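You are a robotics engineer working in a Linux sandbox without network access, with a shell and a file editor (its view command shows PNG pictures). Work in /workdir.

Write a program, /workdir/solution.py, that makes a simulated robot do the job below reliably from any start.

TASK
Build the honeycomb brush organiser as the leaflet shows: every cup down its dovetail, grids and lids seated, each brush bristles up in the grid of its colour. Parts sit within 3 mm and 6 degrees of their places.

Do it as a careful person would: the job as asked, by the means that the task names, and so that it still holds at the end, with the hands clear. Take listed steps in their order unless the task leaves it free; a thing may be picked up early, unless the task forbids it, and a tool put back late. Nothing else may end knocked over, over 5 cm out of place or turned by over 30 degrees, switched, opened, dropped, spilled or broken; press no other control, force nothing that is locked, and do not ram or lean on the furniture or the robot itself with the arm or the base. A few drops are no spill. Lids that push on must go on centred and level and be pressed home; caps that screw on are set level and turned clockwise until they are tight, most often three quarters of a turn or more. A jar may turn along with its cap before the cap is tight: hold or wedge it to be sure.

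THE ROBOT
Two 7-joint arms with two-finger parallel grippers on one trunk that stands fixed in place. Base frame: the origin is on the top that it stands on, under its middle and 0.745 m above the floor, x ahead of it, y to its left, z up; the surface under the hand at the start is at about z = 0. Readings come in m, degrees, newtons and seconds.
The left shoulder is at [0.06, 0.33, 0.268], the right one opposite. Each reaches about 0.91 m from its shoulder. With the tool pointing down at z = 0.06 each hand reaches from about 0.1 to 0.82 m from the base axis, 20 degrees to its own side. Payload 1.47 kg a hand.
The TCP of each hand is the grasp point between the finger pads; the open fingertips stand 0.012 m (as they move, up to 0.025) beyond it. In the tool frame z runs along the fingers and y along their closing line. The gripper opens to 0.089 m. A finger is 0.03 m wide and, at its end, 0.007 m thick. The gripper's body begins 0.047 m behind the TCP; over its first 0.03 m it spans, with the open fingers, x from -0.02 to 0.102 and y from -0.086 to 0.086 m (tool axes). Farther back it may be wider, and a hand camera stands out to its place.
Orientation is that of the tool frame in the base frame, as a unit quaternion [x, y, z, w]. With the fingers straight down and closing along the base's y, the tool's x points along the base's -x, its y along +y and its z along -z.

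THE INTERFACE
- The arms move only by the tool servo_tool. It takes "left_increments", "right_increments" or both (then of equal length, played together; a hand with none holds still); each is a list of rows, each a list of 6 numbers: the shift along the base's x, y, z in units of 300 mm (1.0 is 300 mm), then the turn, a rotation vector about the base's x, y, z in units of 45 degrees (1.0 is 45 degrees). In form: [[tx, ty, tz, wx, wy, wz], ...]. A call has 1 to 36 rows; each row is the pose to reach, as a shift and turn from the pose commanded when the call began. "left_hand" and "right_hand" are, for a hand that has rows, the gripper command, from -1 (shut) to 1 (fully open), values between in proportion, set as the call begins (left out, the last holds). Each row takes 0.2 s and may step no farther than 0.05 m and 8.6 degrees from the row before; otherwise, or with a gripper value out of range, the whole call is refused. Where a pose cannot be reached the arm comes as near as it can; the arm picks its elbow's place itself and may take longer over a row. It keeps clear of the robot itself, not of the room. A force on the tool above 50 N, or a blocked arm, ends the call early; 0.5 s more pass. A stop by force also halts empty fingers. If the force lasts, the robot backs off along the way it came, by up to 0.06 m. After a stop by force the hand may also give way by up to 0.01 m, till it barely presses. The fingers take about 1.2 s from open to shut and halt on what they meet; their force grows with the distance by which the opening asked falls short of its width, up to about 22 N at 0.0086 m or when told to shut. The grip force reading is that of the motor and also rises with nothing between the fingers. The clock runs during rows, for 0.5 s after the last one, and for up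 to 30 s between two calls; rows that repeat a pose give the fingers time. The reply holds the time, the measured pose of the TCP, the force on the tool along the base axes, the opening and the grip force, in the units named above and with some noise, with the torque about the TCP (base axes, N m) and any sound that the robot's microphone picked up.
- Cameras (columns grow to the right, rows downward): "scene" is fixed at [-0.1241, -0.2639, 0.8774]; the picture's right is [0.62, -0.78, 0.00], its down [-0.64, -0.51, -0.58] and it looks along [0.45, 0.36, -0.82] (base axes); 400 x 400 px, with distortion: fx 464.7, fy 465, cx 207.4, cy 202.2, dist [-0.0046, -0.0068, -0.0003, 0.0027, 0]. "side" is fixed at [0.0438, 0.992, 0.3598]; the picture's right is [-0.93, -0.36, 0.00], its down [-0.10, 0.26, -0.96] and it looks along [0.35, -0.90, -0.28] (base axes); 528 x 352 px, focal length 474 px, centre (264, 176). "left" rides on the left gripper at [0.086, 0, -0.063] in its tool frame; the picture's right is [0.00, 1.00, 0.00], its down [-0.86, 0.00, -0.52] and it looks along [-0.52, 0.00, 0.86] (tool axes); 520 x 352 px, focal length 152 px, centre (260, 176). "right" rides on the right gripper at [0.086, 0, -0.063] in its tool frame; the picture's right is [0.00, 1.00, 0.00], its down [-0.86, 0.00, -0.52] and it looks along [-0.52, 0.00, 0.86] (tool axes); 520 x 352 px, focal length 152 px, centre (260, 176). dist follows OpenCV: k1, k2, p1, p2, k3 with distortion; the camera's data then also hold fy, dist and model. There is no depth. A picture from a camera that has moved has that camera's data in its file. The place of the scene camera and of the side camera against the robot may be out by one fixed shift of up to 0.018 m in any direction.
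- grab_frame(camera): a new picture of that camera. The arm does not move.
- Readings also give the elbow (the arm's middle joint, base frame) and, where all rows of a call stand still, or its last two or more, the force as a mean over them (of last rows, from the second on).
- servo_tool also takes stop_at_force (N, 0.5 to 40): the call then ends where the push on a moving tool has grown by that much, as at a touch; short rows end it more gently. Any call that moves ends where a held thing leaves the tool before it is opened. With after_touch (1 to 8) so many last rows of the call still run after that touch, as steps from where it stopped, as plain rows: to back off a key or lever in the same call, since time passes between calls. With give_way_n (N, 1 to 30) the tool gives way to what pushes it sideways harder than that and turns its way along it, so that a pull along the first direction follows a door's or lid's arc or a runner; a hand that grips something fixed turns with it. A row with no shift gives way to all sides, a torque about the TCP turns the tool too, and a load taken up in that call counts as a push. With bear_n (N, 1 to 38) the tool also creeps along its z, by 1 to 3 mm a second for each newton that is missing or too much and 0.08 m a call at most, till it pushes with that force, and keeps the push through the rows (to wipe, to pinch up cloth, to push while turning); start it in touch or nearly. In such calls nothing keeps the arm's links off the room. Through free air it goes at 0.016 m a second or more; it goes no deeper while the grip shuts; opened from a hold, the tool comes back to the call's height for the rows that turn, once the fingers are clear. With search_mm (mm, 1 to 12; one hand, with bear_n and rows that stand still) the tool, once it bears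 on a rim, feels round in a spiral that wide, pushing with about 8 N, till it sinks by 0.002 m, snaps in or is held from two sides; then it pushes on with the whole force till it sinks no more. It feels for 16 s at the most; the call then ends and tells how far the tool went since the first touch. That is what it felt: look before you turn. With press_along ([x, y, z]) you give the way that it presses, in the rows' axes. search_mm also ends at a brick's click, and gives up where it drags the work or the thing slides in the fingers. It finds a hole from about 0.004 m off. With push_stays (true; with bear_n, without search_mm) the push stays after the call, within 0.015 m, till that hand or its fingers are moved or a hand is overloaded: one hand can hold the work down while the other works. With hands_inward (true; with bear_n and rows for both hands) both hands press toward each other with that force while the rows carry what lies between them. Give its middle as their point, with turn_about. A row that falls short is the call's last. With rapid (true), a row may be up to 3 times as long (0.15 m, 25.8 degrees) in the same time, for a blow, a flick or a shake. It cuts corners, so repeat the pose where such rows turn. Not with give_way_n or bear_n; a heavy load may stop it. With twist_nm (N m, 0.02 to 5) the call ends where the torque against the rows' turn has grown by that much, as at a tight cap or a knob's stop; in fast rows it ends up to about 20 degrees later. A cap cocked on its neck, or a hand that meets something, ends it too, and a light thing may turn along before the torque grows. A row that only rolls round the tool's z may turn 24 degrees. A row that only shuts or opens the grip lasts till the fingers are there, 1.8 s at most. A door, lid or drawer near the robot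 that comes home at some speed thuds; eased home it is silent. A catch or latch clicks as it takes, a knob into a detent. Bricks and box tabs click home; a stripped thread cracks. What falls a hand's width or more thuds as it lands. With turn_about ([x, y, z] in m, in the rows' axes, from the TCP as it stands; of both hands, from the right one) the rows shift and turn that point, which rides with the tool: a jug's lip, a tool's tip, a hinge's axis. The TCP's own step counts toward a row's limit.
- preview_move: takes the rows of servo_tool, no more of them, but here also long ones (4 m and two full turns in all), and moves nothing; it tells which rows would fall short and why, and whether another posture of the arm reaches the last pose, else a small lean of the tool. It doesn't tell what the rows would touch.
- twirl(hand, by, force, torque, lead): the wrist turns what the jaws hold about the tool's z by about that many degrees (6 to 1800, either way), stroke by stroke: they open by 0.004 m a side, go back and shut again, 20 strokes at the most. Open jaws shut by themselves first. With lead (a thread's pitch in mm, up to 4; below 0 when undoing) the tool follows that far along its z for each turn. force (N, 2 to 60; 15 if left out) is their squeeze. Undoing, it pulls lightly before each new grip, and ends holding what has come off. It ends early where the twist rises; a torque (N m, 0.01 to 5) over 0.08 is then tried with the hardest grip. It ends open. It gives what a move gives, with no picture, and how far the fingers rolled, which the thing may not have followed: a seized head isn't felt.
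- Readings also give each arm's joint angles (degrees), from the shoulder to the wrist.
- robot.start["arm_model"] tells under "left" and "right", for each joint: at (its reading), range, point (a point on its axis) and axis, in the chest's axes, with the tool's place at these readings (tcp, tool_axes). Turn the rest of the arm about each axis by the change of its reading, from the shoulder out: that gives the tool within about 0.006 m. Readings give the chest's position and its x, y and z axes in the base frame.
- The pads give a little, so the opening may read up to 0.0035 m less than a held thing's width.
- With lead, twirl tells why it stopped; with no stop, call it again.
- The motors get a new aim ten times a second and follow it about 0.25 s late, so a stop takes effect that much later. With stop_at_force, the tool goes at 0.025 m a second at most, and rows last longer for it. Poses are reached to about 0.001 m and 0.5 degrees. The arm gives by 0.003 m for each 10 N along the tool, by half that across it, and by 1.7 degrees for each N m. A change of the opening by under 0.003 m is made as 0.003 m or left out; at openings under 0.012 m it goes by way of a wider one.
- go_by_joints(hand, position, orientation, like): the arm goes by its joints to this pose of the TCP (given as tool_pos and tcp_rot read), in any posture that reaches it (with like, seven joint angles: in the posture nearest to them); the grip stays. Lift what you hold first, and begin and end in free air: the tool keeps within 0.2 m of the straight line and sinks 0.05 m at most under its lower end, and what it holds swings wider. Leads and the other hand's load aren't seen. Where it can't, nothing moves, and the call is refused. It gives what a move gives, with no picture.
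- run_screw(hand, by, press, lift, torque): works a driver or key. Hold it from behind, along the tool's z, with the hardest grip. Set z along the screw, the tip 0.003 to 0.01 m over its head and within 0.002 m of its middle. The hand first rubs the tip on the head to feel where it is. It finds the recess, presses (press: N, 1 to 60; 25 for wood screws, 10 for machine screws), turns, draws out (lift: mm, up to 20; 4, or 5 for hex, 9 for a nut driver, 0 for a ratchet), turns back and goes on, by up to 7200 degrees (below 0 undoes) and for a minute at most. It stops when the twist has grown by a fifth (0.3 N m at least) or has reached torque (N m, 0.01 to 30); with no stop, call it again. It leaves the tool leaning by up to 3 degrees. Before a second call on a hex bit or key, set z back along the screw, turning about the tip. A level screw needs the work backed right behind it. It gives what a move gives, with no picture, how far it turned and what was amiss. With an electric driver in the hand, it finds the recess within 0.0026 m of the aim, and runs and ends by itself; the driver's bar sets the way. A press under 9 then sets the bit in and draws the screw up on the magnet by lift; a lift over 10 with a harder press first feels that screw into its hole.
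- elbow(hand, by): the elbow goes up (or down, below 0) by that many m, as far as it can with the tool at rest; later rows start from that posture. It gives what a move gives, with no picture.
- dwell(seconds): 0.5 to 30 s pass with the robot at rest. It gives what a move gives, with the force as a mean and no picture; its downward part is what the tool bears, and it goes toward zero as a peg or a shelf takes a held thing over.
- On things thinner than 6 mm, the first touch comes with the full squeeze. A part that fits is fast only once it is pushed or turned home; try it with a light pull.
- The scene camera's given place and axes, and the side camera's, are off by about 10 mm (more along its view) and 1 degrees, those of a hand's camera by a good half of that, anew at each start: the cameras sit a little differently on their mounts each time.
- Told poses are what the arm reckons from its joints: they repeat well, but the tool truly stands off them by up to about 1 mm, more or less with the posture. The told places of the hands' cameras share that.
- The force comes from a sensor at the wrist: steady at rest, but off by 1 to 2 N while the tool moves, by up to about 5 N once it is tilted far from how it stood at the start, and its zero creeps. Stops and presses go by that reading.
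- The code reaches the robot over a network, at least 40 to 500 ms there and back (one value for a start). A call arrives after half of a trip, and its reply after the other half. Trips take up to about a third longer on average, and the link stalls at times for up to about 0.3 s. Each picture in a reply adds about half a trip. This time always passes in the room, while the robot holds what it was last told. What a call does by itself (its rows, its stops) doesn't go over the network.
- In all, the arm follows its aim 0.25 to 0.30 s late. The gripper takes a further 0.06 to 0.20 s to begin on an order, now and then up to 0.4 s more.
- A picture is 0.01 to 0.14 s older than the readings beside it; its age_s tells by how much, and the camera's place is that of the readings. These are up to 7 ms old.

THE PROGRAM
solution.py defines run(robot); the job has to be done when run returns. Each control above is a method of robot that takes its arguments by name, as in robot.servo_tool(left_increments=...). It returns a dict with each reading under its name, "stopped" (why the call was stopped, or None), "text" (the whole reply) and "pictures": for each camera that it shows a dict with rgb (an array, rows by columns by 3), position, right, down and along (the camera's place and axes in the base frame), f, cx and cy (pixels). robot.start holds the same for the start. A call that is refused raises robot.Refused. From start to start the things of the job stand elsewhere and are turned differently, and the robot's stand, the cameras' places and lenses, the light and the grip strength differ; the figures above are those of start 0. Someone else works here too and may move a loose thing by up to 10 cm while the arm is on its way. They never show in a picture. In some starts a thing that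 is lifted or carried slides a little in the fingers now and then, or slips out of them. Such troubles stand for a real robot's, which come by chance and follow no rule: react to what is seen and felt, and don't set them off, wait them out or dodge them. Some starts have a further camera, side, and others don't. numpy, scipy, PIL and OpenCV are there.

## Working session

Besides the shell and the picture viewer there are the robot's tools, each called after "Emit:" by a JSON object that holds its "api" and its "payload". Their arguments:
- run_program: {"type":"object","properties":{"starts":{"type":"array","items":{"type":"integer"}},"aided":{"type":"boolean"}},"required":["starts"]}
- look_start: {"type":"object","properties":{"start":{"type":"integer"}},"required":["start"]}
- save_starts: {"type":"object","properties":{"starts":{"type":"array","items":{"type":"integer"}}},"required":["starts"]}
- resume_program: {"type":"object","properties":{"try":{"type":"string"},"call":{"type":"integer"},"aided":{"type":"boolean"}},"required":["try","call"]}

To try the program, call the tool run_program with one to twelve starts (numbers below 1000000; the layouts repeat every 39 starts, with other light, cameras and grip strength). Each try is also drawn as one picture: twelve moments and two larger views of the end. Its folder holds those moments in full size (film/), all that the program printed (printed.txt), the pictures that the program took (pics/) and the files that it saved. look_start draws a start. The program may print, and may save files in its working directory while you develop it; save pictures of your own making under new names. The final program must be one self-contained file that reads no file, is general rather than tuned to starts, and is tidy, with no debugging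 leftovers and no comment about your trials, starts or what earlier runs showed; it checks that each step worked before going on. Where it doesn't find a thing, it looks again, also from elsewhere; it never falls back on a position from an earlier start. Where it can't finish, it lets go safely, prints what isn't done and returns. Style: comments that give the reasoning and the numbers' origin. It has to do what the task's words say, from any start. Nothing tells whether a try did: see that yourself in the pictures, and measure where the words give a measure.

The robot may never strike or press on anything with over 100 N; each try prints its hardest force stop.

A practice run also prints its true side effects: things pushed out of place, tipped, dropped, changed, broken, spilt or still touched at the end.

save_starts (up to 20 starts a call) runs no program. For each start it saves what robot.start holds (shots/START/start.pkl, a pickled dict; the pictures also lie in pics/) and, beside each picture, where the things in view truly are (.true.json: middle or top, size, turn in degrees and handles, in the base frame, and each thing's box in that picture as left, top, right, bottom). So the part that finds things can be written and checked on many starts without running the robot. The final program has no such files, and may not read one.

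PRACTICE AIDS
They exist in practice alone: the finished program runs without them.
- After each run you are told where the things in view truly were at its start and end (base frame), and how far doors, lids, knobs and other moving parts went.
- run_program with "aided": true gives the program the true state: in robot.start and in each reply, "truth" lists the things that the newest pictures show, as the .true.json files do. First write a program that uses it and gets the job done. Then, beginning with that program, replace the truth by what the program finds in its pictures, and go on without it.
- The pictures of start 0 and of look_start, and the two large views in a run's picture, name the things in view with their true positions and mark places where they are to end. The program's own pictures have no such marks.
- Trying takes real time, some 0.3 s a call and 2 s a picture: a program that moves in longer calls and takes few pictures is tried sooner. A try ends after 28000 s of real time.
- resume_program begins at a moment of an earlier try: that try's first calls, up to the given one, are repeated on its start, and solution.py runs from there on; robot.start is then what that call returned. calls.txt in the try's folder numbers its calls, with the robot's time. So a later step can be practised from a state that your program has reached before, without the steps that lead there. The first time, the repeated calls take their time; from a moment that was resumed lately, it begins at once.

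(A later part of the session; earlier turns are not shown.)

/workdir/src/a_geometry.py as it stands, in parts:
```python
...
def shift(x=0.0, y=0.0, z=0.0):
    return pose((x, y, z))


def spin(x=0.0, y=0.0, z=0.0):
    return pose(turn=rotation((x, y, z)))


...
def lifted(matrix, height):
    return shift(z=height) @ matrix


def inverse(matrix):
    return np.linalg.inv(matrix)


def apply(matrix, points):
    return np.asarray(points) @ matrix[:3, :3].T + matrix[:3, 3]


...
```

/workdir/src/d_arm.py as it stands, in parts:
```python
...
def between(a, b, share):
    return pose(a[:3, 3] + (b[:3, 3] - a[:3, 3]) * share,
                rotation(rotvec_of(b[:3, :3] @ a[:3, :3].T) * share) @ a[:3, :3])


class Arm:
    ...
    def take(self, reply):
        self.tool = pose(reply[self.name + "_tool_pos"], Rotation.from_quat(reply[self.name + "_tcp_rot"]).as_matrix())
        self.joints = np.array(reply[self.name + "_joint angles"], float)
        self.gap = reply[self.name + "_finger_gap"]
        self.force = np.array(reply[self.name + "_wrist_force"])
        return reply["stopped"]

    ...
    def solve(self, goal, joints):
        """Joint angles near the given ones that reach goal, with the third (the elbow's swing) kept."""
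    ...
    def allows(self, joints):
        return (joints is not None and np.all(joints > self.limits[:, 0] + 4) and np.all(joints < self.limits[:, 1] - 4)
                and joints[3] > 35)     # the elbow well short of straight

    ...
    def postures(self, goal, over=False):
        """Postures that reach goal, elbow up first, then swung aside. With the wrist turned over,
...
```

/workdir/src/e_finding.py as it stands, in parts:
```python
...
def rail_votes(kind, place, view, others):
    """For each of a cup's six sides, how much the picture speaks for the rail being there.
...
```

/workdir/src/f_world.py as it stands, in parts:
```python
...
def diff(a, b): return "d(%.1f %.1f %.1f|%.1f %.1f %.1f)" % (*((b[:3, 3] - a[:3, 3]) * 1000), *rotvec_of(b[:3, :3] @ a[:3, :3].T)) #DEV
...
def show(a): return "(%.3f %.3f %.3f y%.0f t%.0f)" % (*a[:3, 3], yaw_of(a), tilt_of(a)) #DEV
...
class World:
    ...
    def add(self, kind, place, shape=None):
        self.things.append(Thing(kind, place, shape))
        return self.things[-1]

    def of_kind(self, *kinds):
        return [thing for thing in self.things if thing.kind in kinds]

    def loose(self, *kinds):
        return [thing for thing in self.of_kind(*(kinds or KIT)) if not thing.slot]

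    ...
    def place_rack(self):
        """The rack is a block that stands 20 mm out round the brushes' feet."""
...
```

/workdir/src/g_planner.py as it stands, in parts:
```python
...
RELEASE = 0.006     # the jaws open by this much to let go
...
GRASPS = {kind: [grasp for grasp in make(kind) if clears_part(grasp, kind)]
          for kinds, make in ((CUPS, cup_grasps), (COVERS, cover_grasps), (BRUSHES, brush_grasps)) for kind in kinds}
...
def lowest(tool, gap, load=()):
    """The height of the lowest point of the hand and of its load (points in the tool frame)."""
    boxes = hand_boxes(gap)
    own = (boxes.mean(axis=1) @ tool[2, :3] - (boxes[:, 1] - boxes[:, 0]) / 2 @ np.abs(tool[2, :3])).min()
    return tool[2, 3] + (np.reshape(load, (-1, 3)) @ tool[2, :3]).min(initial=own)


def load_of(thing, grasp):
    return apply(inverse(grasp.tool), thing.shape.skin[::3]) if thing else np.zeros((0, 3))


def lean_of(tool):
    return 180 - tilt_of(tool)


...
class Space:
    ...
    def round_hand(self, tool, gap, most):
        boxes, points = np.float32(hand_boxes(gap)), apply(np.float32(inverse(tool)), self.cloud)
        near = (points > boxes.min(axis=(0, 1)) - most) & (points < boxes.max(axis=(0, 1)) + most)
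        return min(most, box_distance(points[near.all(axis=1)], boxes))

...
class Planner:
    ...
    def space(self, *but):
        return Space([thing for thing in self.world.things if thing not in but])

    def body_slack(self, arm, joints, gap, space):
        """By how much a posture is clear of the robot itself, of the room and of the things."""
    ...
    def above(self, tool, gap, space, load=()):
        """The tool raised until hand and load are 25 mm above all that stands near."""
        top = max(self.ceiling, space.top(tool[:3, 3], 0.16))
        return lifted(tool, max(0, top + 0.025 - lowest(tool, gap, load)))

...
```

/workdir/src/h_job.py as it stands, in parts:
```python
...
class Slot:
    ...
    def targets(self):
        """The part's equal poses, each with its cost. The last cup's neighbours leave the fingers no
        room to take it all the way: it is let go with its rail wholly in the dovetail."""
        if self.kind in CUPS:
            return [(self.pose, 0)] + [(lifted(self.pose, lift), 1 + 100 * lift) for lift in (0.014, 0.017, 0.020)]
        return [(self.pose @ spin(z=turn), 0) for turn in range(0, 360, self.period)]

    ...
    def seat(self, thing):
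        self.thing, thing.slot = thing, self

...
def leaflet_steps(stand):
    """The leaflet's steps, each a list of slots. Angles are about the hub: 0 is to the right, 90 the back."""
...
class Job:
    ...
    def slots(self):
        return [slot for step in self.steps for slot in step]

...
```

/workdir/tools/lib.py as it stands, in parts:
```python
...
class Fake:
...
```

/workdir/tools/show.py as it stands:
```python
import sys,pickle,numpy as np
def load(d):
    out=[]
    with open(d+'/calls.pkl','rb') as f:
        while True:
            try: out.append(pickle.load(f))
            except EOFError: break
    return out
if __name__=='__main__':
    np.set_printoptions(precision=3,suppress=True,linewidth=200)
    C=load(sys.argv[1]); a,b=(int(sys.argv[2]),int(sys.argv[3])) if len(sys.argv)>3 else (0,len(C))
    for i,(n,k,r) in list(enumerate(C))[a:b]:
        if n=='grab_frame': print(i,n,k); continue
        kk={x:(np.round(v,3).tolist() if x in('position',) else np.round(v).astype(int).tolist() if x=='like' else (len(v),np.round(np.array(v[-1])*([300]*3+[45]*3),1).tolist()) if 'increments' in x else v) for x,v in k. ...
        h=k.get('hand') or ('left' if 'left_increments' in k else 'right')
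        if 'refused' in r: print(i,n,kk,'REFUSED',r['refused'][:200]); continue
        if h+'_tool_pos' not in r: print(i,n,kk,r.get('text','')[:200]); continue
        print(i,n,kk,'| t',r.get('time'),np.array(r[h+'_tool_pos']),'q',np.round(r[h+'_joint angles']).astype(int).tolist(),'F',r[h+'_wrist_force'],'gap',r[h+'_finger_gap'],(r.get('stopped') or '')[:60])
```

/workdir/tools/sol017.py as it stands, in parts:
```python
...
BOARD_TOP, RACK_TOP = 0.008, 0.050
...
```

```bash
cd /workdir && awk '$1>=185 && $1<=300' runs/020_start11/printed.txt | grep -v "travel" | cut -c1-200; cat tools/at.py; ./py tools/at.py runs/020_start11 200 214 224 226 229 236 238 250 272; cat src/b_shapes.py | sed -n 130,312p
```

```text
187 more rail [6, -35, -57, -39, -3, 0]
187 PICK tall (0.240 0.313 0.024 y164 t89) left grasp (-0.004 0.007 0.083 y120 t30) cost 2.6 0.3 0.0  to (0.393 0.380 -0.000 y180 t0)
201 sight tall 0.78 77 like 1.00 d(-0.4 0.3 -0.4|1.0 0.0 0.1)
201 rail [8, -39, -63, -42, -3, 0]
203 sight tall 0.66 101 like 1.00 d(-0.8 0.4 1.4|-0.8 0.2 -0.3)
203 rail [8, -40, -70, -45, 1, 0]
206 down d(-0.3 -0.8 -0.3|0.4 -0.1 0.2) [ 1.  -1.1  1.6]
208 grip 0.0608 [ 1.3 -1.4  1.6]
210 put down tall (0.393 0.380 0.000 y180 t0)
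215   free 0.67 > 0.72 55 d(-1.5 1.8 0.5|-0.0 2.2 -0.1)
215 held tall d(0.3 1.9 0.6|-0.0 0.1 0.3) TRUE(-0.9 -5.4 -0.3 t179/0.1)
223 sight tall 0.55 100 like 1.00 d(1.4 0.9 -0.2|0.2 -0.3 1.4)
223 rail [8, -43, -75, -42, 3, 0]
231 more rail [7, -43, -79, -44, 3, -2]
231 PICK tall (0.394 0.381 -0.000 y-179 t0) left grasp (0.000 0.000 0.092 y-30 t0) cost 0.0 0.0 0.6  to (0.373 0.208 0.012 y162 t0)
234 sight tall 0.49 78 like 1.00 d(-0.8 1.1 2.4|-0.6 -0.3 0.0)
234 rail [5, -44, -79, -44, 2, -4]
235 sight tall 0.55 83 like 1.00 d(0.2 -0.4 -2.9|0.5 0.4 0.2)
235 rail [2, -45, -79, -44, 1, -6]
238 down d(0.6 0.1 -0.2|-0.0 0.0 -0.4) [ 0.1 -0.3  0. ]
240 grip 0.0577 [ 0.1 -0.4  0.2]
253 world stand(0.323 0.225 -0.000 y-78 t0); leaflet(0.503 0.224 0.000 y8 t29); black brush(0.365 -0.016 0.007 y2 t1); black brush(0.366 -0.105 0.009 y-1 t0); black brush(0.409 -0.061 0.009 y0 t0); pu
260 more rail [16, -4, -5, -3, -5, -7]
260 PICK tall (0.392 0.380 0.092 y172 t179) left grasp (0.005 -0.008 0.017 y-60 t120) cost 3.3 0.0 0.0  to (0.424 0.411 0.026 y105 t90)
269 sight tall 0.71 38 like 1.00 d(-1.0 0.2 -0.0|-0.3 -0.1 -0.4)
269 rail [19, -4, -5, -3, -8, -10]
271 sight tall 0.73 47 like 1.00 d(-0.5 0.2 -0.4|-0.3 -0.2 0.0)
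271 rail [21, -4, -6, -3, -12, -13]
275 down d(-0.3 -0.2 0.3|-0.2 -0.2 0.1) [ 1.7 -0.9  1.4]
277 grip 0.0608 [ 1.8 -1.   1.6]
279 put down tall (0.424 0.411 0.026 y105 t90)
283   free 0.73 > 0.72 17 d(0.2 0.5 -0.3|0.2 -1.5 -0.0)
283 held tall d(0.4 0.6 0.3|0.4 -0.9 -0.1) TRUE(0.1 1.3 -0.7 t89/89.2)
292 sight tall 0.75 50 like 1.00 d(0.7 0.1 -0.4|0.1 -1.0 0.0)
292 rail [30, -3, -6, -3, -14, -18]
from lib import *
d=sys.argv[1]; ts=list(map(float,sys.argv[2:]))
C,A,V,stand=resurvey(d)
ims=[]
for t in ts:
    v=min(V,key=lambda v:abs(v.t-t)); ims.append(v.rgb[20:260,130:390])
montage(ims,'v/a.png',3,2)

    def edges(self, eye):
        found = [(shape.edges(apply(inverse(place), eye)), place) for shape, place in self.parts]
        return np.vstack([np.hstack([apply(place, marks[:, :3]), marks[:, 3:6] @ place[:3, :3].T, marks[:, 6:]])
                          for marks, place in found])

    def hides(self, eye, points):
        return np.any([shape.hides(apply(inverse(place), eye), apply(inverse(place), points))
                       for shape, place in self.parts], axis=0)


def stand_shape():
    """A round plate and a hollow hub, whose corner posts form six dovetail slots."""
    shape = Shape()
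    bore, back, mouth, root = 0.0163, 0.0199, 0.0062, 0.0101
    corner = FLAT * np.tan(np.pi / 6)
    slot = np.array([(FLAT, -corner), (FLAT, -mouth), (back, -root), (back, root), (FLAT, mouth), (FLAT, corner)])
    shape.ring(hexagon(bore), HUB_TOP, 5)
    shape.ring(hexagon(bore), PLATE_TOP, 2, 0.3)
    shape.circle(0.09, PLATE_TOP - 0.001, 48, 0.3)
    shape.solid(polygon(0.088, 6), 0, PLATE_TOP - 0.002)
    for angle in range(0, 360, 60):
        face = turned(slot, angle)
        for a, b, count in zip(face, face[1:], (2, 1, 4, 1, 2)):
            shape.line([*a, HUB_TOP], [*b, HUB_TOP], count, 1.0 if count != 2 else 0.6)
        shape.posts(face[[1, 4]], PLATE_TOP, HUB_TOP, 4, 0.6)
        shape.solid(turned(rectangle(bore, back, -0.0113, 0.0113), angle), PLATE_TOP, HUB_TOP)
        shape.solid(np.vstack([face[3:], turned(slot[1:3], angle + 60)]), PLATE_TOP, HUB_TOP)
    shape.wall(hexagon(FLAT), PLATE_TOP, HUB_TOP)
    shape.wall(hexagon(bore), HUB_TOP - 0.001, HUB_TOP)
    for radius in (0.09, 0.075, 0.06, 0.045):
        shape.wall(polygon(radius, 24), PLATE_TOP - 0.001, PLATE_TOP, 0.01)
    return shape.done()


RAIL = np.array([(FLAT, -0.0044), (0.0317, -0.0078), (0.0317, 0.0078), (FLAT, 0.0044)])
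RAIL_TOP = 0.042


def add_rail(shape):
    for a, b, count in zip(RAIL, RAIL[1:], (1, 4, 1)):
        shape.line([*a, RAIL_TOP], [*b, RAIL_TOP], count)
    shape.posts(RAIL[1:3], 0.002, RAIL_TOP, 7)
    shape.solid(RAIL, 0.002, RAIL_TOP)
    shape.wall(RAIL, 0.0, RAIL_TOP)
    return shape


def cup_shape(kind):
    """A cup's body, alike from all six sides. A 1.5 mm chamfer runs round its foot."""
    shape, height = Shape(), CUP_HEIGHT[kind]
    shape.ring(hexagon(FLAT), height, 5)
    shape.ring(hexagon(MOUTH), height, 5)
    shape.ring(hexagon(FLAT), 0.0015, 4, 0.6)
    shape.ring(hexagon(MOUTH), CUP_FLOOR, 3, 0.5)
    shape.posts(hexagon(FLAT), 0.0015, height, int(height / 0.009))
    for angle in range(0, 360, 60):
        # The walls overlap at the corners, so that no line of sight slips through a seam.
        wall = [(MOUTH, -0.0161), (FLAT, -0.0147), (FLAT, 0.0147), (MOUTH, 0.0161)]
        shape.solid(turned(wall, angle), 0.0015, height)
    shape.solid(hexagon(MOUTH + 0.001), 0, CUP_FLOOR)
    shape.wall(hexagon(FLAT), 0, height)
    for flat in (0.021, 0.014, 0.007):      # no finger is to go into it
        shape.wall(hexagon(flat), height - 0.001, height)
    shape.paint[COLOUR[kind]] = np.array([(*point, z) for point in polygon(0.014, 3) for z in (0.012, height - 0.008)])
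    return shape


def cover_shape(kind):
    """A lid or a grid: a plug, a plate and a round knob; a grid has three holes as well."""
    shape, knob = Shape(), KNOB_RADIUS[kind]
    shape.ring(hexagon(FLAT - 0.0002), LID_TOP, 6)
    shape.ring(hexagon(FLAT - 0.0002), PLUG, 2, 0.3)
    shape.ring(hexagon(0.021), 0, 3, 0.4)
    shape.circle(knob - 0.0003, KNOB_TOP - 0.0003, 12, 0.7)
    shape.circle(knob, LID_TOP, 10, 0.7)
    shape.rods.append((knob, LID_TOP, knob, KNOB_TOP, 3, 0.7))
    for angle in HOLE_ANGLES if kind != "lid" else ():
        shape.circle(HOLE_RADIUS, LID_TOP, 10, 0.8, heading(angle) * HOLE_RING)
    shape.solid(hexagon(FLAT - 0.0002), PLUG, LID_TOP)
    shape.solid(hexagon(0.021), 0, PLUG)
    shape.solid(polygon(knob - 0.0004, 8), LID_TOP, KNOB_TOP - 0.0003)
    shape.wall(hexagon(FLAT), PLUG, LID_TOP)
    shape.wall(hexagon(0.015), LID_TOP - 0.001, LID_TOP)
    shape.wall(hexagon(0.022), 0, 0.001)
    shape.wall(polygon(knob, 10), LID_TOP, KNOB_TOP)
    shape.paint["warm"] = np.array([(0, 0, 0.018), (0, 0, 0.022)])
    shape.paint[COLOUR[kind]] = np.array([(*point, LID_TOP) for point in polygon(0.0195, 6)])
    return shape.done()


FERRULE = (0.112, 0.136)


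def brush_shape(kind):
    """A handle with a tapered end, a copper ferrule and an egg-shaped head."""
    shape, head = Shape(), HEAD_RADIUS[kind]
    profile = [(0.0027, 0.002), (HANDLE, 0.023), (HANDLE, FERRULE[0]), (HANDLE, FERRULE[1]),
               (head, 0.146), (0.9 * head, 0.153)]
    for ((r0, z0), (r1, z1)), count in zip(zip(profile, profile[1:]), (3, 12, 4, 2, 1)):
        shape.rods.append((r0, z0, r1, z1, count, 1.0))
        shape.solid(polygon(min(r0, r1) * 0.98, 6), z0, z1)
        shape.wall(polygon(max(r0, r1), 8), z0, z1, 0.005)
    for z in FERRULE:
        shape.circle(HANDLE, z, 10, 0.7)
    shape.wall(polygon(0.6 * head, 6), BRUSH_LENGTH - 0.001, BRUSH_LENGTH)
    shape.paint["copper"] = np.outer((0.119, 0.124, 0.129), UP)
    shape.paint[COLOUR[kind]] = np.outer((0.07, 0.08, 0.09, 0.1), UP)
    return shape.done()


def leaflet_shape():
    """An A3 board, printed with two rows of four panels. It faces -x."""
    shape, half, height = Shape(), 0.213, 0.305
    for y in (-half, -0.104, 0, 0.104, half):
        shape.line((0, y, 0), (0, y, 0.27), 14)
    for z in (0, 0.14, height):
        shape.line((0, -half, z), (0, half, z), 24)
    for angle in range(0, 360, 15):     # the disc of the view from above
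        out, along = heading(angle), heading(angle + 90)
        shape.marks.append([0, 0.046 * out[0] - 0.155, 0.046 * out[1] + 0.064, 0, *along[:2], 1])
    shape.solid(rectangle(0, 0.02, -half, half), 0, height)
    shape.skin = [(0, y, z) for y in np.linspace(-half, half, 72) for z in np.linspace(0, height, 52)]
    return shape.done()


def prism_shape(outline, z0, z1, step=0.01):
    """A plain obstacle."""
    shape = Shape()
    shape.solid(outline, z0, z1)
    middle = np.mean(outline, axis=0)
    shape.wall(outline, z0, z1, step)
    for share in (0.7, 0.4, 0.1):
        shape.wall(middle + (outline - middle) * share, z1 - 0.001, z1, step)
    return shape.done()


SHAPES = {"stand": stand_shape(), "leaflet": leaflet_shape()}
SHAPES.update({kind: add_rail(cup_shape(kind)).done() for kind in CUPS})
SHAPES.update({kind: cover_shape(kind) for kind in COVERS})
SHAPES.update({kind: brush_shape(kind) for kind in BRUSHES})
PLAIN_CUPS = {kind: cup_shape(kind).done() for kind in CUPS}
RAIL_ALONE = add_rail(Shape()).done()


# ----------------------------------------------------------------------------
# The gripper, in the tool frame.
# ----------------------------------------------------------------------------
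FULL_OPENING = 0.089
MOUNT = pose((0.086, 0, -0.063), spin(y=-31.2)[:3, :3] @ spin(z=90)[:3, :3])    # the hand camera as told


def fingertip(gap):
    """How far the tips stand beyond the TCP: they swing on 55 mm links, from 12 mm (open) to 25 mm."""
    return np.sqrt(0.055 ** 2 - (gap / 2 - 0.009) ** 2) - 0.030


def hand_boxes(gap):
    """The hand as boxes, each [low corner, high corner]. The first four are the fingers."""
    tip, y = fingertip(gap), gap / 2
    one_side = [[(-0.015, y, tip - 0.05), (0.015, y + 0.007, tip)],                      # pad
                [(-0.009, y + 0.007, tip - 0.05), (0.009, y + 0.013, tip - 0.009)],      # its backing
                [(-0.015, y + 0.002, -0.06), (0.015, y + 0.021, tip - 0.046)],           # inner link
                [(-0.009, y + 0.013, -0.06), (0.009, y + 0.034, tip - 0.040)],           # outer link
                [(-0.009, y + 0.030, -0.10), (0.009, y + 0.050, tip - 0.054)]]
    boxes = []
    for low, high in one_side:
        boxes += [[low, high], [(low[0], -high[1], low[2]), (high[0], -low[1], high[2])]]
    boxes += [[(-0.021, -0.05, -0.08), (0.021, 0.05, -0.047)],      # body, widening toward the wrist
              [(-0.038, -0.05, -0.25), (0.038, 0.05, -0.075)],
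              [(-0.060, -0.025, -0.13), (-0.030, 0.025, -0.075)],   # box on its back
              [(0.030, -0.008, -0.125), (0.095, 0.008, -0.065)],    # camera bracket
              [(0.068, -0.020, -0.090), (0.112, 0.020, -0.045)]]    # camera
    return np.array(boxes)


def hand_shape(gap):
    """What the hand hides from its own camera, with 1 mm to spare."""
    shape = Shape()
    for low, high in hand_boxes(gap)[:12] + np.array([-0.001, 0.001])[:, None]:
        shape.solid(rectangle(low[0], high[0], low[1], high[1]), low[2], high[2])
        shape.skin += [low, high]
    return shape.done()
```

View /workdir/v/a.png

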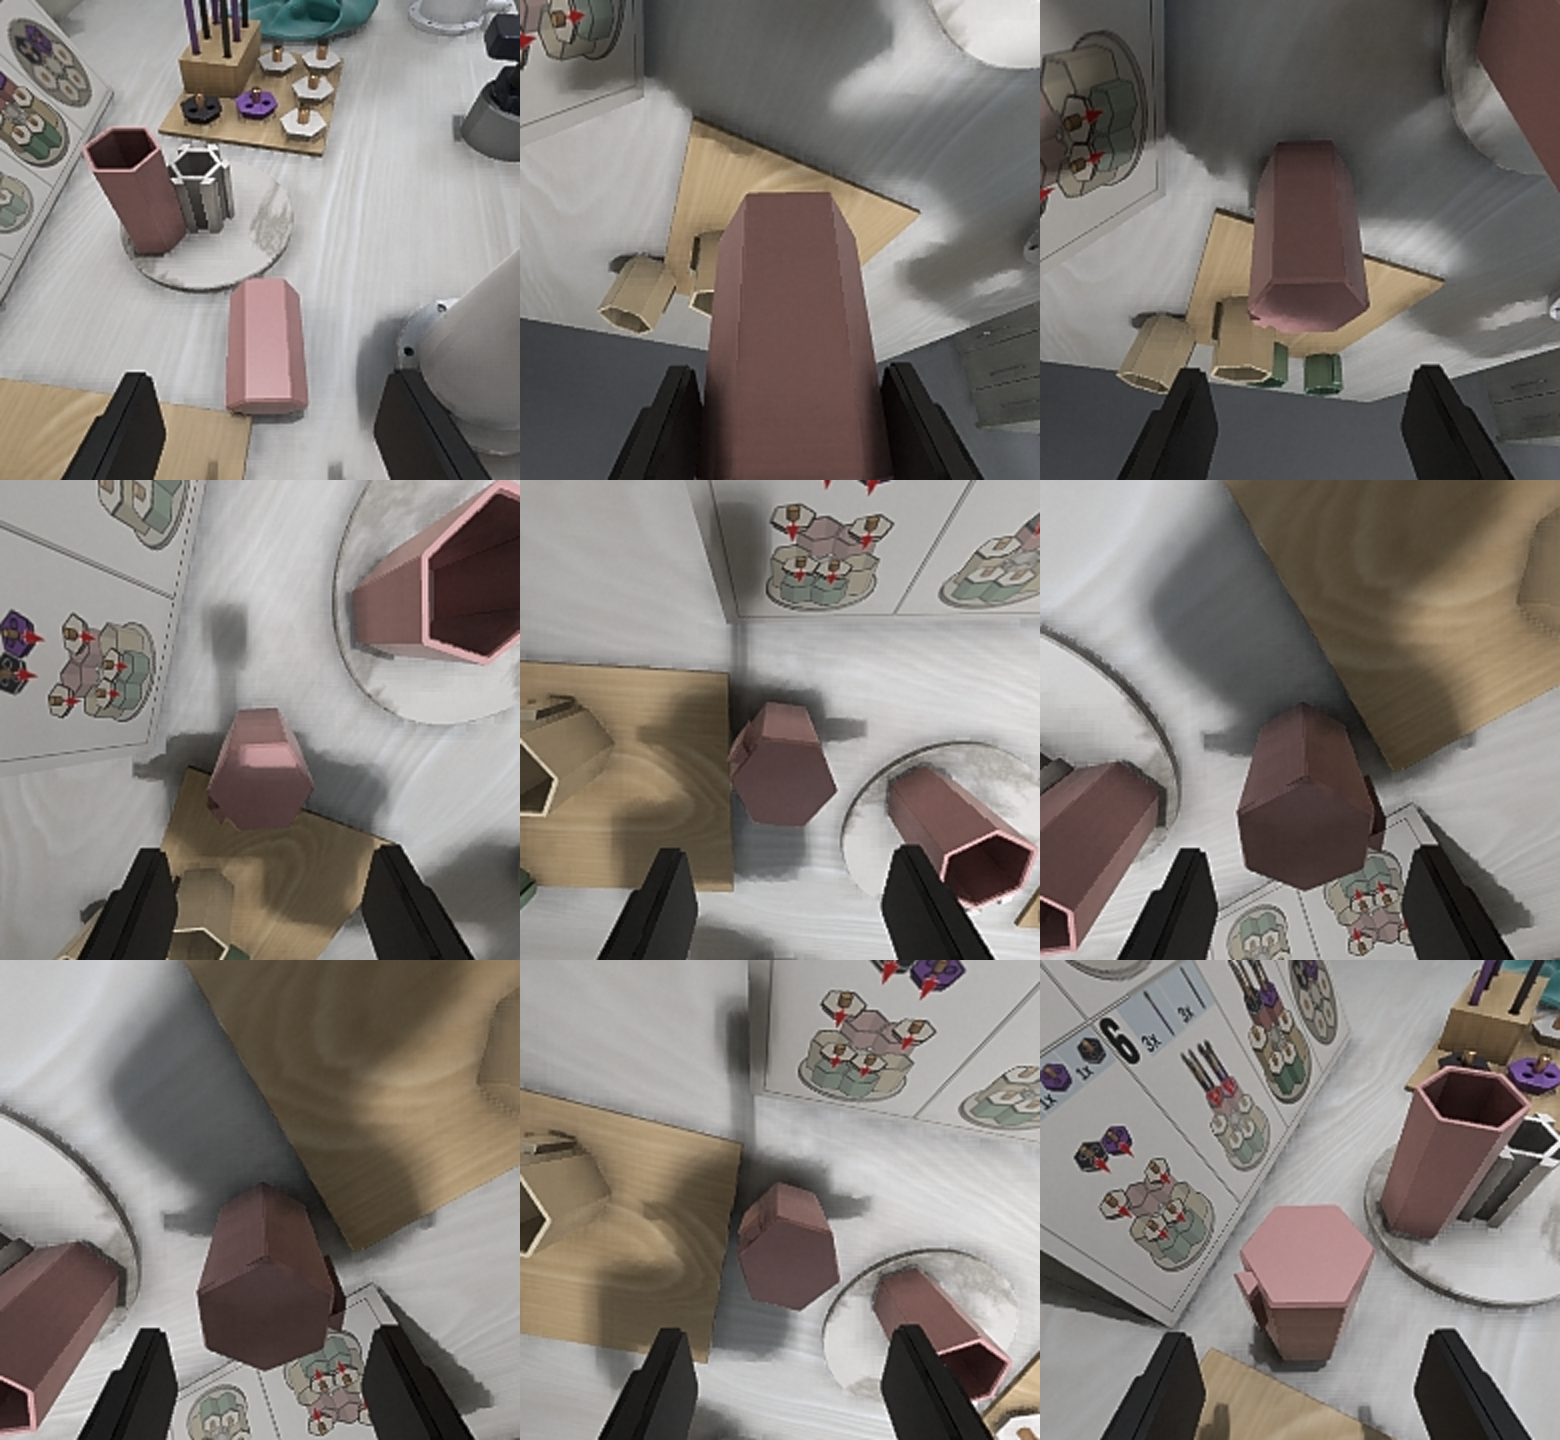

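```bash
cd /workdir && cat >> tools/lib.py <<'EOF'
def job_at(d,t):
    """the job's state at the last picture before time t"""
    C=load(d); J=Job(Fake(C[0][2])); last=None
    for n,k,r in C:
        if r.get('time',0)>t: break
        if 'left_tool_pos' in r:
            for a in J.arms: a.take(r); a.aim=a.tool
        if 'snap' in r: last=(k['camera'],r['snap']); [a for a in J.arms if a.name==k['camera']][0].camera_error=r['snap']['err']
    name,s=last; W=J.world; J.busy=arm=[a for a in J.arms if a.name==name][0]
    for k,p,b in s['things']:
        th=W.add(k,p); th.built=b; th.rail_votes[0]=30
        if k=='stand': W.stand=th
    J.steps=leaflet_steps(W.stand)
    for sl in J.slots():
        if sl.base.thing:
            c=[th for th in W.of_kind(sl.kind) if th.built and not th.slot and np.linalg.norm((th.pose-sl.pose)[:3,3])<.007]
            if c: sl.seat(c[0])
    if s['held']:
        arm.held=W.add(s['held'],arm.tool@inverse(s['grasp'])); g=min(GRASPS[s['held']],key=lambda g:np.abs(g.tool-s['grasp']).sum())
        arm.grasp=copy.copy(g); arm.grasp.tool,arm.grasp.taken=s['grasp'],s['taken']
    W.place_rack()
    return J
def why(P,arm,thing,place,grasp,gap,space,over):
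    tool=place@grasp.tool; backed=tool@shift(z=-grasp.stand_off)
    if lowest(tool, grasp.width) < np.clip(apply(place, thing.shape.skin)[:, 2].min(), 0, BOARD_TOP): return 'low'
    room=min(space.round_hand(s,gap,.007) for s in [tool, between(tool, backed, 0.5), backed, lifted(tool, 0.02), lifted(tool, 0.05), lifted(backed, 0.04)])
    poses=[tool, backed, P.above(tool, gap, space, load_of(thing, grasp)), P.above(lifted(backed, 0.04), gap, space)]
    o=[]
    for j in arm.postures(poses[0],over):
        ch=[arm.solve(g,j) for g in poses]
        o.append('j%d:'%j[2]+'/'.join('lim' if not arm.allows(l) else 'str' if l[3]<=42 else '%.0f'%(1000*P.body_slack(arm,l,gap,space)) for l in ch))
    return 'room %.1f %s'%(room*1000,' '.join(o))
EOF
cat > /tmp/t.py <<'EOF'
from lib import *
J=job_at('runs/020_start9',311); P=J.planner; W=J.world
print('stand',show(W.stand.pose))
for sl in J.slots()[:6]: print(sl.kind,show(sl.pose),sl.thing and diff(sl.pose,sl.thing.pose))
sl=[s for s in J.slots() if not s.thing][0]; th=W.loose('low')[0]; sp=P.space(th)
for k,(pl,c) in enumerate(sl.targets()):
  for g in GRASPS['low']:
    if g.firm and lean_of(pl@g.tool)<35:
      for arm in J.arms:
        for over in (0,1):
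            w=why(P,arm,th,pl,g,g.width+RELEASE,sp,over)
            if not w.startswith('room 0.0') and 'j' in w: print(k,show(g.tool@spin(x=180)),arm.name,over,w)
EOF
./py /tmp/t.py | cut -c1-200 | head -70
```

```text
stand (0.211 0.188 0.000 y-109 t0)
tall (0.246 0.148 0.012 y131 t0) d(-0.6 0.3 -0.0|0.0 0.0 0.2)
tall (0.263 0.198 0.012 y-169 t0) d(-0.4 -0.9 0.0|0.0 -0.0 -0.2)
medium (0.194 0.138 0.012 y71 t0) d(-0.3 0.4 0.0|-0.0 -0.0 -0.1)
medium (0.228 0.238 0.012 y-109 t0) d(0.4 0.1 0.0|-0.0 0.0 -0.2)
low (0.176 0.228 0.012 y-49 t0) None
low (0.159 0.178 0.012 y11 t0) None
0 (-0.000 0.000 0.048 y30 t0) left 1 room 1.5 j45:22/22/-19/22 j-45:22/22/22/22
0 (-0.000 0.000 0.048 y30 t0) right 0 room 1.5 j0:-60/-60/-60/-60 j25:-60/-60/-60/-60 j-25:-60/-60/-60/-60 j55:-60/-60/-60/-60 j-55:-104/-101/-74/-82
0 (-0.000 0.000 0.048 y30 t0) right 1 room 1.5 j45:str/lim/lim/lim j-45:str/lim/lim/lim
0 (-0.000 0.000 0.059 y30 t0) left 1 room 2.4 j45:22/22/lim/22 j-45:22/22/lim/22 j20:22/lim/lim/lim j-20:22/22/22/22
0 (-0.000 0.000 0.059 y30 t0) right 0 room 2.4 j0:-60/-60/-60/-60 j25:-60/-60/-60/-60 j-25:-60/-60/-60/-60 j55:-60/-60/-60/-60 j-55:-104/-101/-70/-82
0 (-0.004 -0.003 0.045 y30 t15) right 0 room 2.4 j0:-108/-119/-111/-123 j25:-108/-119/-111/-123 j-25:-108/-119/-111/-123 j55:-108/-119/-111/-123 j-55:-108/-119/-111/-123
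0 (-0.004 -0.003 0.056 y30 t15) right 0 room 2.4 j0:-111/-116/-109/-120 j25:-111/-116/-109/-120 j-25:-111/-116/-109/-120 j55:-111/-116/-109/-120 j-55:-111/-116/-109/-120
0 (-0.007 -0.004 0.040 y30 t30) right 0 room 2.3 j0:-141/-142/-144/-143 j25:-141/-142/-144/-144 j-25:-141/-142/-144/-144 j55:-141/-142/-144/-144 j-55:-141/-142/-144/-144
0 (-0.007 -0.004 0.051 y30 t30) right 0 room 2.2 j0:-141/-142/-145/-144 j25:-141/-142/-145/-144 j-25:-141/-142/-145/-143 j55:-141/-142/-145/-144 j-55:-141/-142/-145/-144
0 (0.000 -0.000 0.048 y-150 t0) left 1 room 2.4 j45:-18/-18/-20/-18 j-45:-18/-18/-18/-18
0 (0.000 -0.000 0.048 y-150 t0) right 0 room 2.4 j0:-100/-100/-100/-100 j25:-100/-100/-100/-100 j-25:-100/-100/-100/-100 j55:-100/-100/-100/-100 j-55:-104/-101/-100/-100
0 (0.000 -0.000 0.048 y-150 t0) right 1 room 2.4 j45:str/lim/lim/lim j-45:str/lim/lim/lim
0 (0.000 -0.000 0.059 y-150 t0) left 1 room 2.4 j45:-18/-18/lim/-18 j-45:-18/-18/lim/-18 j20:-18/-18/-18/-18 j-20:-18/-18/-18/-18
0 (0.000 -0.000 0.059 y-150 t0) right 0 room 2.4 j0:-100/-100/-100/-100 j25:-100/-100/-100/-100 j-25:-100/-100/-100/-100 j55:-100/-100/-100/-100 j-55:-104/-101/-100/-100
0 (-0.004 -0.003 0.045 y-150 t15) right 0 room 2.4 j0:-110/-119/-111/-123 j25:-110/-119/-111/-123 j-25:-110/-119/-111/-123 j55:-110/-119/-111/-123 j-55:-110/-119/-111/-123
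0 (-0.004 -0.003 0.056 y-150 t15) right 0 room 2.4 j0:-111/-116/-110/-120 j25:-111/-116/-110/-120 j-25:-111/-116/-110/-120 j55:-111/-116/-110/-120 j-55:-111/-116/-110/-120
0 (-0.007 -0.004 0.040 y-150 t30) right 0 room 2.3 j0:-141/-142/-144/-143 j25:-141/-142/-144/-144 j-25:-141/-142/-144/-144 j55:-141/-142/-144/-144 j-55:-141/-142/-144/-144
0 (-0.007 -0.004 0.051 y-150 t30) right 0 room 2.2 j0:-141/-142/-145/-144 j25:-141/-142/-145/-144 j-25:-141/-142/-145/-143 j55:-141/-142/-145/-144 j-55:-141/-142/-145/-144
1 (-0.000 0.000 0.048 y30 t0) left 1 room 2.4 j45:22/22/-19/22 j-45:22/22/22/22 j-20:22/22/22/22
1 (-0.000 0.000 0.048 y30 t0) right 0 room 2.4 j0:-60/-60/-60/-60 j25:-60/-60/-60/-60 j-25:-60/-60/-60/-60 j55:-60/-60/-60/-60 j-55:-103/-102/-74/-82
1 (-0.000 0.000 0.059 y30 t0) left 1 room 2.4 j45:22/22/lim/22 j-45:22/22/lim/22 j-20:22/22/22/22
1 (-0.000 0.000 0.059 y30 t0) right 0 room 2.4 j0:-60/-60/-60/-60 j25:-60/-60/-60/-60 j-25:-60/-60/-60/-60 j55:-60/-60/-60/-60 j-55:-95/-102/-70/-82
1 (-0.004 -0.003 0.045 y30 t15) right 0 room 2.4 j0:-112/-123/-111/-123 j25:-112/-123/-111/-123 j-25:-112/-123/-111/-123 j55:-112/-123/-111/-123 j-55:-111/-123/-111/-123
1 (-0.004 -0.003 0.056 y30 t15) left 1 room 2.5 j20:-20/lim/lim/lim
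1 (-0.004 -0.003 0.056 y30 t15) right 0 room 2.5 j0:-112/-120/-109/-120 j25:-112/-120/-109/-120 j-25:-112/-120/-109/-120 j55:-112/-120/-109/-120 j-55:-112/-120/-109/-120
1 (-0.007 -0.004 0.040 y30 t30) right 0 room 2.1 j0:-141/-142/-143/-144 j25:-141/-142/-144/-144 j-25:-141/-142/-144/-144 j55:-141/-142/-144/-144 j-55:-141/-142/-144/-144
1 (-0.007 -0.004 0.051 y30 t30) right 0 room 2.1 j0:-141/-142/-145/-144 j25:-141/-142/-145/-144 j-25:-141/-142/-145/-144 j55:-141/-142/-145/-144 j-55:-141/-142/-145/-144
1 (0.000 -0.000 0.048 y-150 t0) left 1 room 2.4 j45:-18/-18/-20/-18 j-45:-18/-18/-18/-18 j20:-18/-18/-18/-18 j-20:-18/-18/-18/-18
1 (0.000 -0.000 0.048 y-150 t0) right 0 room 2.4 j0:-100/-100/-100/-100 j25:-100/-100/-100/-100 j-25:-100/-100/-100/-100 j55:-100/-100/-100/-100 j-55:-103/-102/-100/-100
1 (0.000 -0.000 0.059 y-150 t0) left 1 room 2.4 j45:-18/-18/lim/-18 j-45:-18/-18/lim/-18 j20:-18/-18/-18/-18 j-20:-18/-18/-18/-18
1 (0.000 -0.000 0.059 y-150 t0) right 0 room 2.4 j0:-100/-100/-100/-100 j25:-100/-100/-100/-100 j-25:-100/-100/-100/-100 j55:-100/-100/-100/-100 j-55:-100/-102/-100/-100
1 (-0.004 -0.003 0.045 y-150 t15) right 0 room 2.4 j0:-112/-123/-111/-123 j25:-112/-123/-111/-123 j-25:-112/-123/-111/-123 j55:-112/-123/-111/-123 j-55:-111/-123/-111/-123
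1 (-0.004 -0.003 0.056 y-150 t15) left 1 room 2.5 j20:-27/-29/-28/-29
1 (-0.004 -0.003 0.056 y-150 t15) right 0 room 2.5 j0:-112/-120/-110/-120 j25:-112/-120/-110/-120 j-25:-112/-120/-110/-120 j55:-112/-120/-110/-120 j-55:-112/-120/-110/-120
1 (-0.007 -0.004 0.040 y-150 t30) right 0 room 2.1 j0:-141/-142/-143/-144 j25:-141/-142/-144/-144 j-25:-141/-142/-144/-144 j55:-141/-142/-144/-144 j-55:-141/-142/-144/-144
1 (-0.007 -0.004 0.051 y-150 t30) right 0 room 2.1 j0:-141/-142/-145/-144 j25:-141/-142/-145/-144 j-25:-141/-142/-145/-144 j55:-141/-142/-145/-144 j-55:-141/-142/-145/-144
2 (-0.000 0.000 0.048 y30 t0) left 1 room 2.4 j45:22/22/-18/22 j-45:22/22/22/22 j-20:22/22/22/22
2 (-0.000 0.000 0.048 y30 t0) right 0 room 2.4 j0:-60/-60/-60/-60 j25:-60/-60/-60/-60 j-25:-60/-60/-60/-60 j55:-60/-60/-60/-60 j-55:-101/-101/-74/-82
2 (-0.000 0.000 0.059 y30 t0) left 1 room 2.4 j45:22/22/lim/22 j-45:22/22/lim/22 j-20:22/22/22/22
2 (-0.000 0.000 0.059 y30 t0) right 0 room 2.4 j0:-60/-60/-60/-60 j25:-60/-60/-60/-60 j-25:-60/-60/-60/-60 j55:-60/-60/-60/-60 j-55:-96/-101/-70/-82
2 (-0.004 -0.003 0.045 y30 t15) left 1 room 2.5 j20:-22/-22/lim/lim
2 (-0.004 -0.003 0.045 y30 t15) right 0 room 2.5 j0:-112/-123/-111/-123 j25:-112/-123/-111/-123 j-25:-112/-123/-111/-123 j55:-112/-123/-111/-123 j-55:-112/-123/-111/-123
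2 (-0.004 -0.003 0.056 y30 t15) left 1 room 2.5 j20:-19/lim/lim/lim j-20:-19/-19/-6/-17
2 (-0.004 -0.003 0.056 y30 t15) right 0 room 2.5 j0:-112/-121/-109/-121 j25:-112/-121/-109/-121 j-25:-112/-121/-109/-121 j55:-112/-121/-109/-121 j-55:-112/-121/-109/-121
2 (-0.007 -0.004 0.040 y30 t30) right 0 room 2.1 j0:-141/-142/-144/-144 j25:-141/-142/-144/-144 j-25:-141/-142/-144/-144 j55:-141/-142/-144/-144 j-55:-141/-142/-144/-144
2 (-0.007 -0.004 0.051 y30 t30) right 0 room 2.3 j0:-141/-142/-145/-144 j25:-141/-142/-145/-144 j-25:-141/-142/-145/-144 j55:-141/-142/-145/-144 j-55:-141/-142/-145/-144
2 (0.000 -0.000 0.048 y-150 t0) left 1 room 2.4 j45:-18/-18/-19/-18 j-45:-18/-18/-18/-18 j20:-18/-18/-18/-18 j-20:-18/-18/-18/-18
2 (0.000 -0.000 0.048 y-150 t0) right 0 room 2.4 j0:-100/-100/-100/-100 j25:-100/-100/-100/-100 j-25:-100/-100/-100/-100 j55:-100/-100/-100/-100 j-55:-101/-101/-100/-100
2 (0.000 -0.000 0.059 y-150 t0) left 1 room 2.4 j45:-18/-18/lim/-18 j-45:-18/-18/lim/-18 j20:-18/-18/-18/-18 j-20:-18/-18/-18/-18
2 (0.000 -0.000 0.059 y-150 t0) right 0 room 2.4 j0:-100/-100/-100/-100 j25:-100/-100/-100/-100 j-25:-100/-100/-100/-100 j55:-100/-100/-100/-100 j-55:-100/-101/-100/-100
2 (-0.004 -0.003 0.045 y-150 t15) left 1 room 2.5 j20:-28/-29/-28/-29
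2 (-0.004 -0.003 0.045 y-150 t15) right 0 room 2.5 j0:-112/-123/-111/-123 j25:-112/-123/-111/-123 j-25:-112/-123/-111/-123 j55:-112/-123/-111/-123 j-55:-112/-123/-111/-123
2 (-0.004 -0.003 0.056 y-150 t15) left 1 room 2.5 j20:-27/-29/-28/-29 j-20:-27/-29/-28/-29
2 (-0.004 -0.003 0.056 y-150 t15) right 0 room 2.5 j0:-112/-121/-110/-121 j25:-112/-121/-110/-121 j-25:-112/-121/-110/-121 j55:-112/-121/-110/-121 j-55:-112/-121/-110/-121
2 (-0.007 -0.004 0.040 y-150 t30) right 0 room 2.1 j0:-141/-142/-144/-144 j25:-141/-142/-144/-144 j-25:-141/-142/-144/-144 j55:-141/-142/-144/-144 j-55:-141/-142/-144/-144
2 (-0.007 -0.004 0.051 y-150 t30) right 0 room 2.3 j0:-141/-142/-145/-144 j25:-141/-142/-145/-144 j-25:-141/-142/-145/-144 j55:-141/-142/-145/-144 j-55:-141/-142/-145/-144
3 (-0.000 0.000 0.048 y30 t0) left 1 room 2.4 j45:22/22/-18/22 j-45:22/22/22/22 j-20:22/22/22/22
3 (-0.000 0.000 0.048 y30 t0) right 0 room 2.4 j0:-60/-60/-60/-60 j25:-60/-60/-60/-60 j-25:-60/-60/-60/-60 j55:-60/-60/-60/-60 j-55:-99/-100/-74/-81
3 (-0.000 0.000 0.059 y30 t0) left 1 room 2.4 j45:22/22/lim/22 j-45:22/22/lim/22 j-20:22/22/22/22
3 (-0.000 0.000 0.059 y30 t0) right 0 room 2.4 j0:-60/-60/-60/-60 j25:-60/-60/-60/-60 j-25:-60/-60/-60/-60 j55:-60/-60/-60/-60 j-55:-98/-100/-70/-81
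3 (-0.004 -0.003 0.045 y30 t15) left 1 room 2.6 j20:-21/lim/lim/lim
3 (-0.004 -0.003 0.045 y30 t15) right 0 room 2.6 j0:-112/-124/-111/-124 j25:-112/-124/-111/-124 j-25:-112/-124/-111/-124 j55:-112/-124/-111/-124 j-55:-112/-124/-111/-124
3 (-0.004 -0.003 0.056 y30 t15) left 1 room 2.4 j20:-18/lim/lim/lim j-20:-18/-18/-6/-17
```

```bash
cd /workdir && awk '$1>=618 && $1<=742' runs/020_start11/printed.txt | grep -v "travel\|stand\|rail\|sight\|free" | cut -c1-130 | head -70
```

```text
618 held low d(-1.1 1.1 -0.3|0.1 -0.3 0.2) TRUE(24.1 -391.2 122.0 t0/0.2)
620 held low d(-0.9 1.0 -0.3|0.1 -0.2 0.3) TRUE(24.2 -387.6 80.9 t0/0.2)
623 entry [-0.  0.  0.] d(0.1 0.1 -0.3|0.1 0.2 0.1) [ 0.4 -0.3 -0.4]
625 lower 5 d(0.2 -0.9 44.5|0.0 -0.0 -0.1) [ 0.3 -0.5  0.8]
626 lower 12 d(0.0 -0.7 34.2|-0.4 -0.2 -0.2) [-0.2 -0.1  0.8]
627 lower 25 d(0.5 -0.9 34.0|-0.8 -0.3 -0.2) [-0.4  0.   1.3]
631 held low d(-1.0 1.0 -0.4|0.1 -0.4 0.3) TRUE(21.0 -390.9 120.9 t0/0.2)
633 held low d(-1.1 1.1 -0.3|0.1 -0.3 0.2) TRUE(26.2 -387.1 78.0 t0/0.3)
636 entry [-0.  0.  0.] d(0.4 -0.3 -0.4|-0.0 -0.0 0.1) [ 0.5 -0.1 -0.4]
638 lower 5 d(1.0 -0.6 42.4|-0.1 -0.2 -0.0) [ 0.4 -1.2 -0.2]
640 lower 12 d(0.3 -0.9 34.0|-0.2 -0.4 -0.0) [-0.3 -0.6  1.7]
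641 lower 25 d(0.6 -0.9 33.8|-0.6 -0.5 0.1) [-1.  -0.2  3.3]
645 held low d(-1.2 1.0 -0.4|0.2 -0.6 0.3) TRUE(20.3 -391.2 119.5 t0/0.1)
646 held low d(-1.1 1.0 -0.4|0.1 -0.5 0.3) TRUE(25.3 -386.6 79.3 t0/0.4)
650 entry [-0.  0.  0.] d(-0.4 -0.0 -0.5|-0.1 0.5 -0.0) [ 0.4 -0.4 -0.2]
652 lower 5 d(0.2 -0.8 34.7|-0.2 0.5 -0.1) [-0.5 -0.9  1.4]
654 lower 12 d(0.5 -0.4 34.4|-0.6 0.3 -0.3) [-0.3 -0.5  1.3]
655 lower 25 d(0.5 -0.4 34.0|-0.9 -0.0 -0.3) [-0.1 -0.3  1.3]
658 held low d(-1.2 1.0 -0.4|0.2 -0.6 0.3) TRUE(20.6 -391.4 119.3 t0/0.2)
660 held low d(-1.1 1.0 -0.4|0.1 -0.5 0.3) TRUE(24.4 -386.2 80.9 t0/0.4)
664 entry [-0.  0.  0.] d(-0.4 -0.4 0.4|-0.0 0.1 -0.0) [ 0.8 -0.4 -0.4]
666 lower 5 d(0.3 -0.6 34.4|-0.5 -0.1 -0.3) [ 0.  -0.4  0.9]
667 lower 12 d(0.6 -0.8 34.3|-0.7 -0.3 -0.2) [ 0.5 -0.3  0. ]
668 lower 25 d(0.5 -0.7 34.0|-1.1 -0.6 0.1) [-4.8  1.4  9.1]
671 put down low (0.448 0.132 0.000 y-45 t0)
673 held low d(-1.5 1.0 -0.3|0.3 -0.8 0.3) TRUE(-354.9 -419.3 182.1 t0/0.4)
683 PICK low (0.451 0.134 0.001 y-44 t0) left grasp (-0.000 0.000 0.048 y30 t0) cost 0.0 0.0 1.7  to (0.272 0.240 0.012 y-18 t0)
692 down d(-0.0 -0.0 -0.4|-0.0 -0.2 0.3) [ 0.8  0.  -0.1]
693 grip 0.0512 [0.7 0.1 0.4]
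698 held low d(-0.6 1.2 -0.4|-0.2 0.0 0.5) TRUE(20.0 -391.2 122.7 t0/0.3)
700 held low d(-0.6 1.3 -0.4|-0.2 0.0 0.4) TRUE(27.0 -386.3 80.8 t0/0.3)
704 entry [-0.  0.  0.] d(-0.0 0.5 -0.4|-0.1 -0.1 -0.0) [ 0.6 -0.3 -0.3]
706 lower 5 d(0.5 -0.7 44.5|-0.1 -0.2 -0.1) [ 0.5 -1.6  0.1]
708 lower 12 d(-0.1 -1.2 0.7|0.0 -0.2 -0.1) [ 0.4 -0.5  1. ]
713 seated? low 0.69 53 d(-0.3 -0.4 -1.0|0.2 -0.3 0.1)
713 PICK low (0.217 0.630 0.007 y-98 t2) left grasp (0.000 0.000 0.059 y-30 t0) cost 0.3 0.0 1.0  to (0.283 0.189 0.026 y41 t0)
722 down d(0.3 0.4 0.2|0.1 -0.1 0.2) [ 0.8 -0.4  0.3]
724 grip 0.0512 [ 0.9 -0.1  0.5]
729 held low d(-0.3 1.1 -0.1|-0.0 -0.2 0.2) TRUE(0.9 -0.1 0.5 t0/0.1)
731 held low d(-0.3 1.0 -0.1|0.1 -0.2 0.1) TRUE(0.2 0.2 -0.5 t0/0.3)
735 entry [-0. -0.  0.] d(-0.2 0.3 -0.4|-0.3 0.0 -0.1) [ 0.3 -0.3 -1.1]
738 lower 5 d(-0.3 -0.4 -0.1|-0.3 0.0 -0.2) [ 0.7 -0.9  0. ]
742 seated? low 0.77 50 d(0.0 0.3 -0.6|0.2 -0.1 -0.4)
742 PICK lid (0.250 -0.104 0.008 y30 t1) left grasp (0.000 -0.000 0.039 y-90 t0) cost 0.0 0.0 1.0  to (0.272 0.241 0.051 y102 t0)
```

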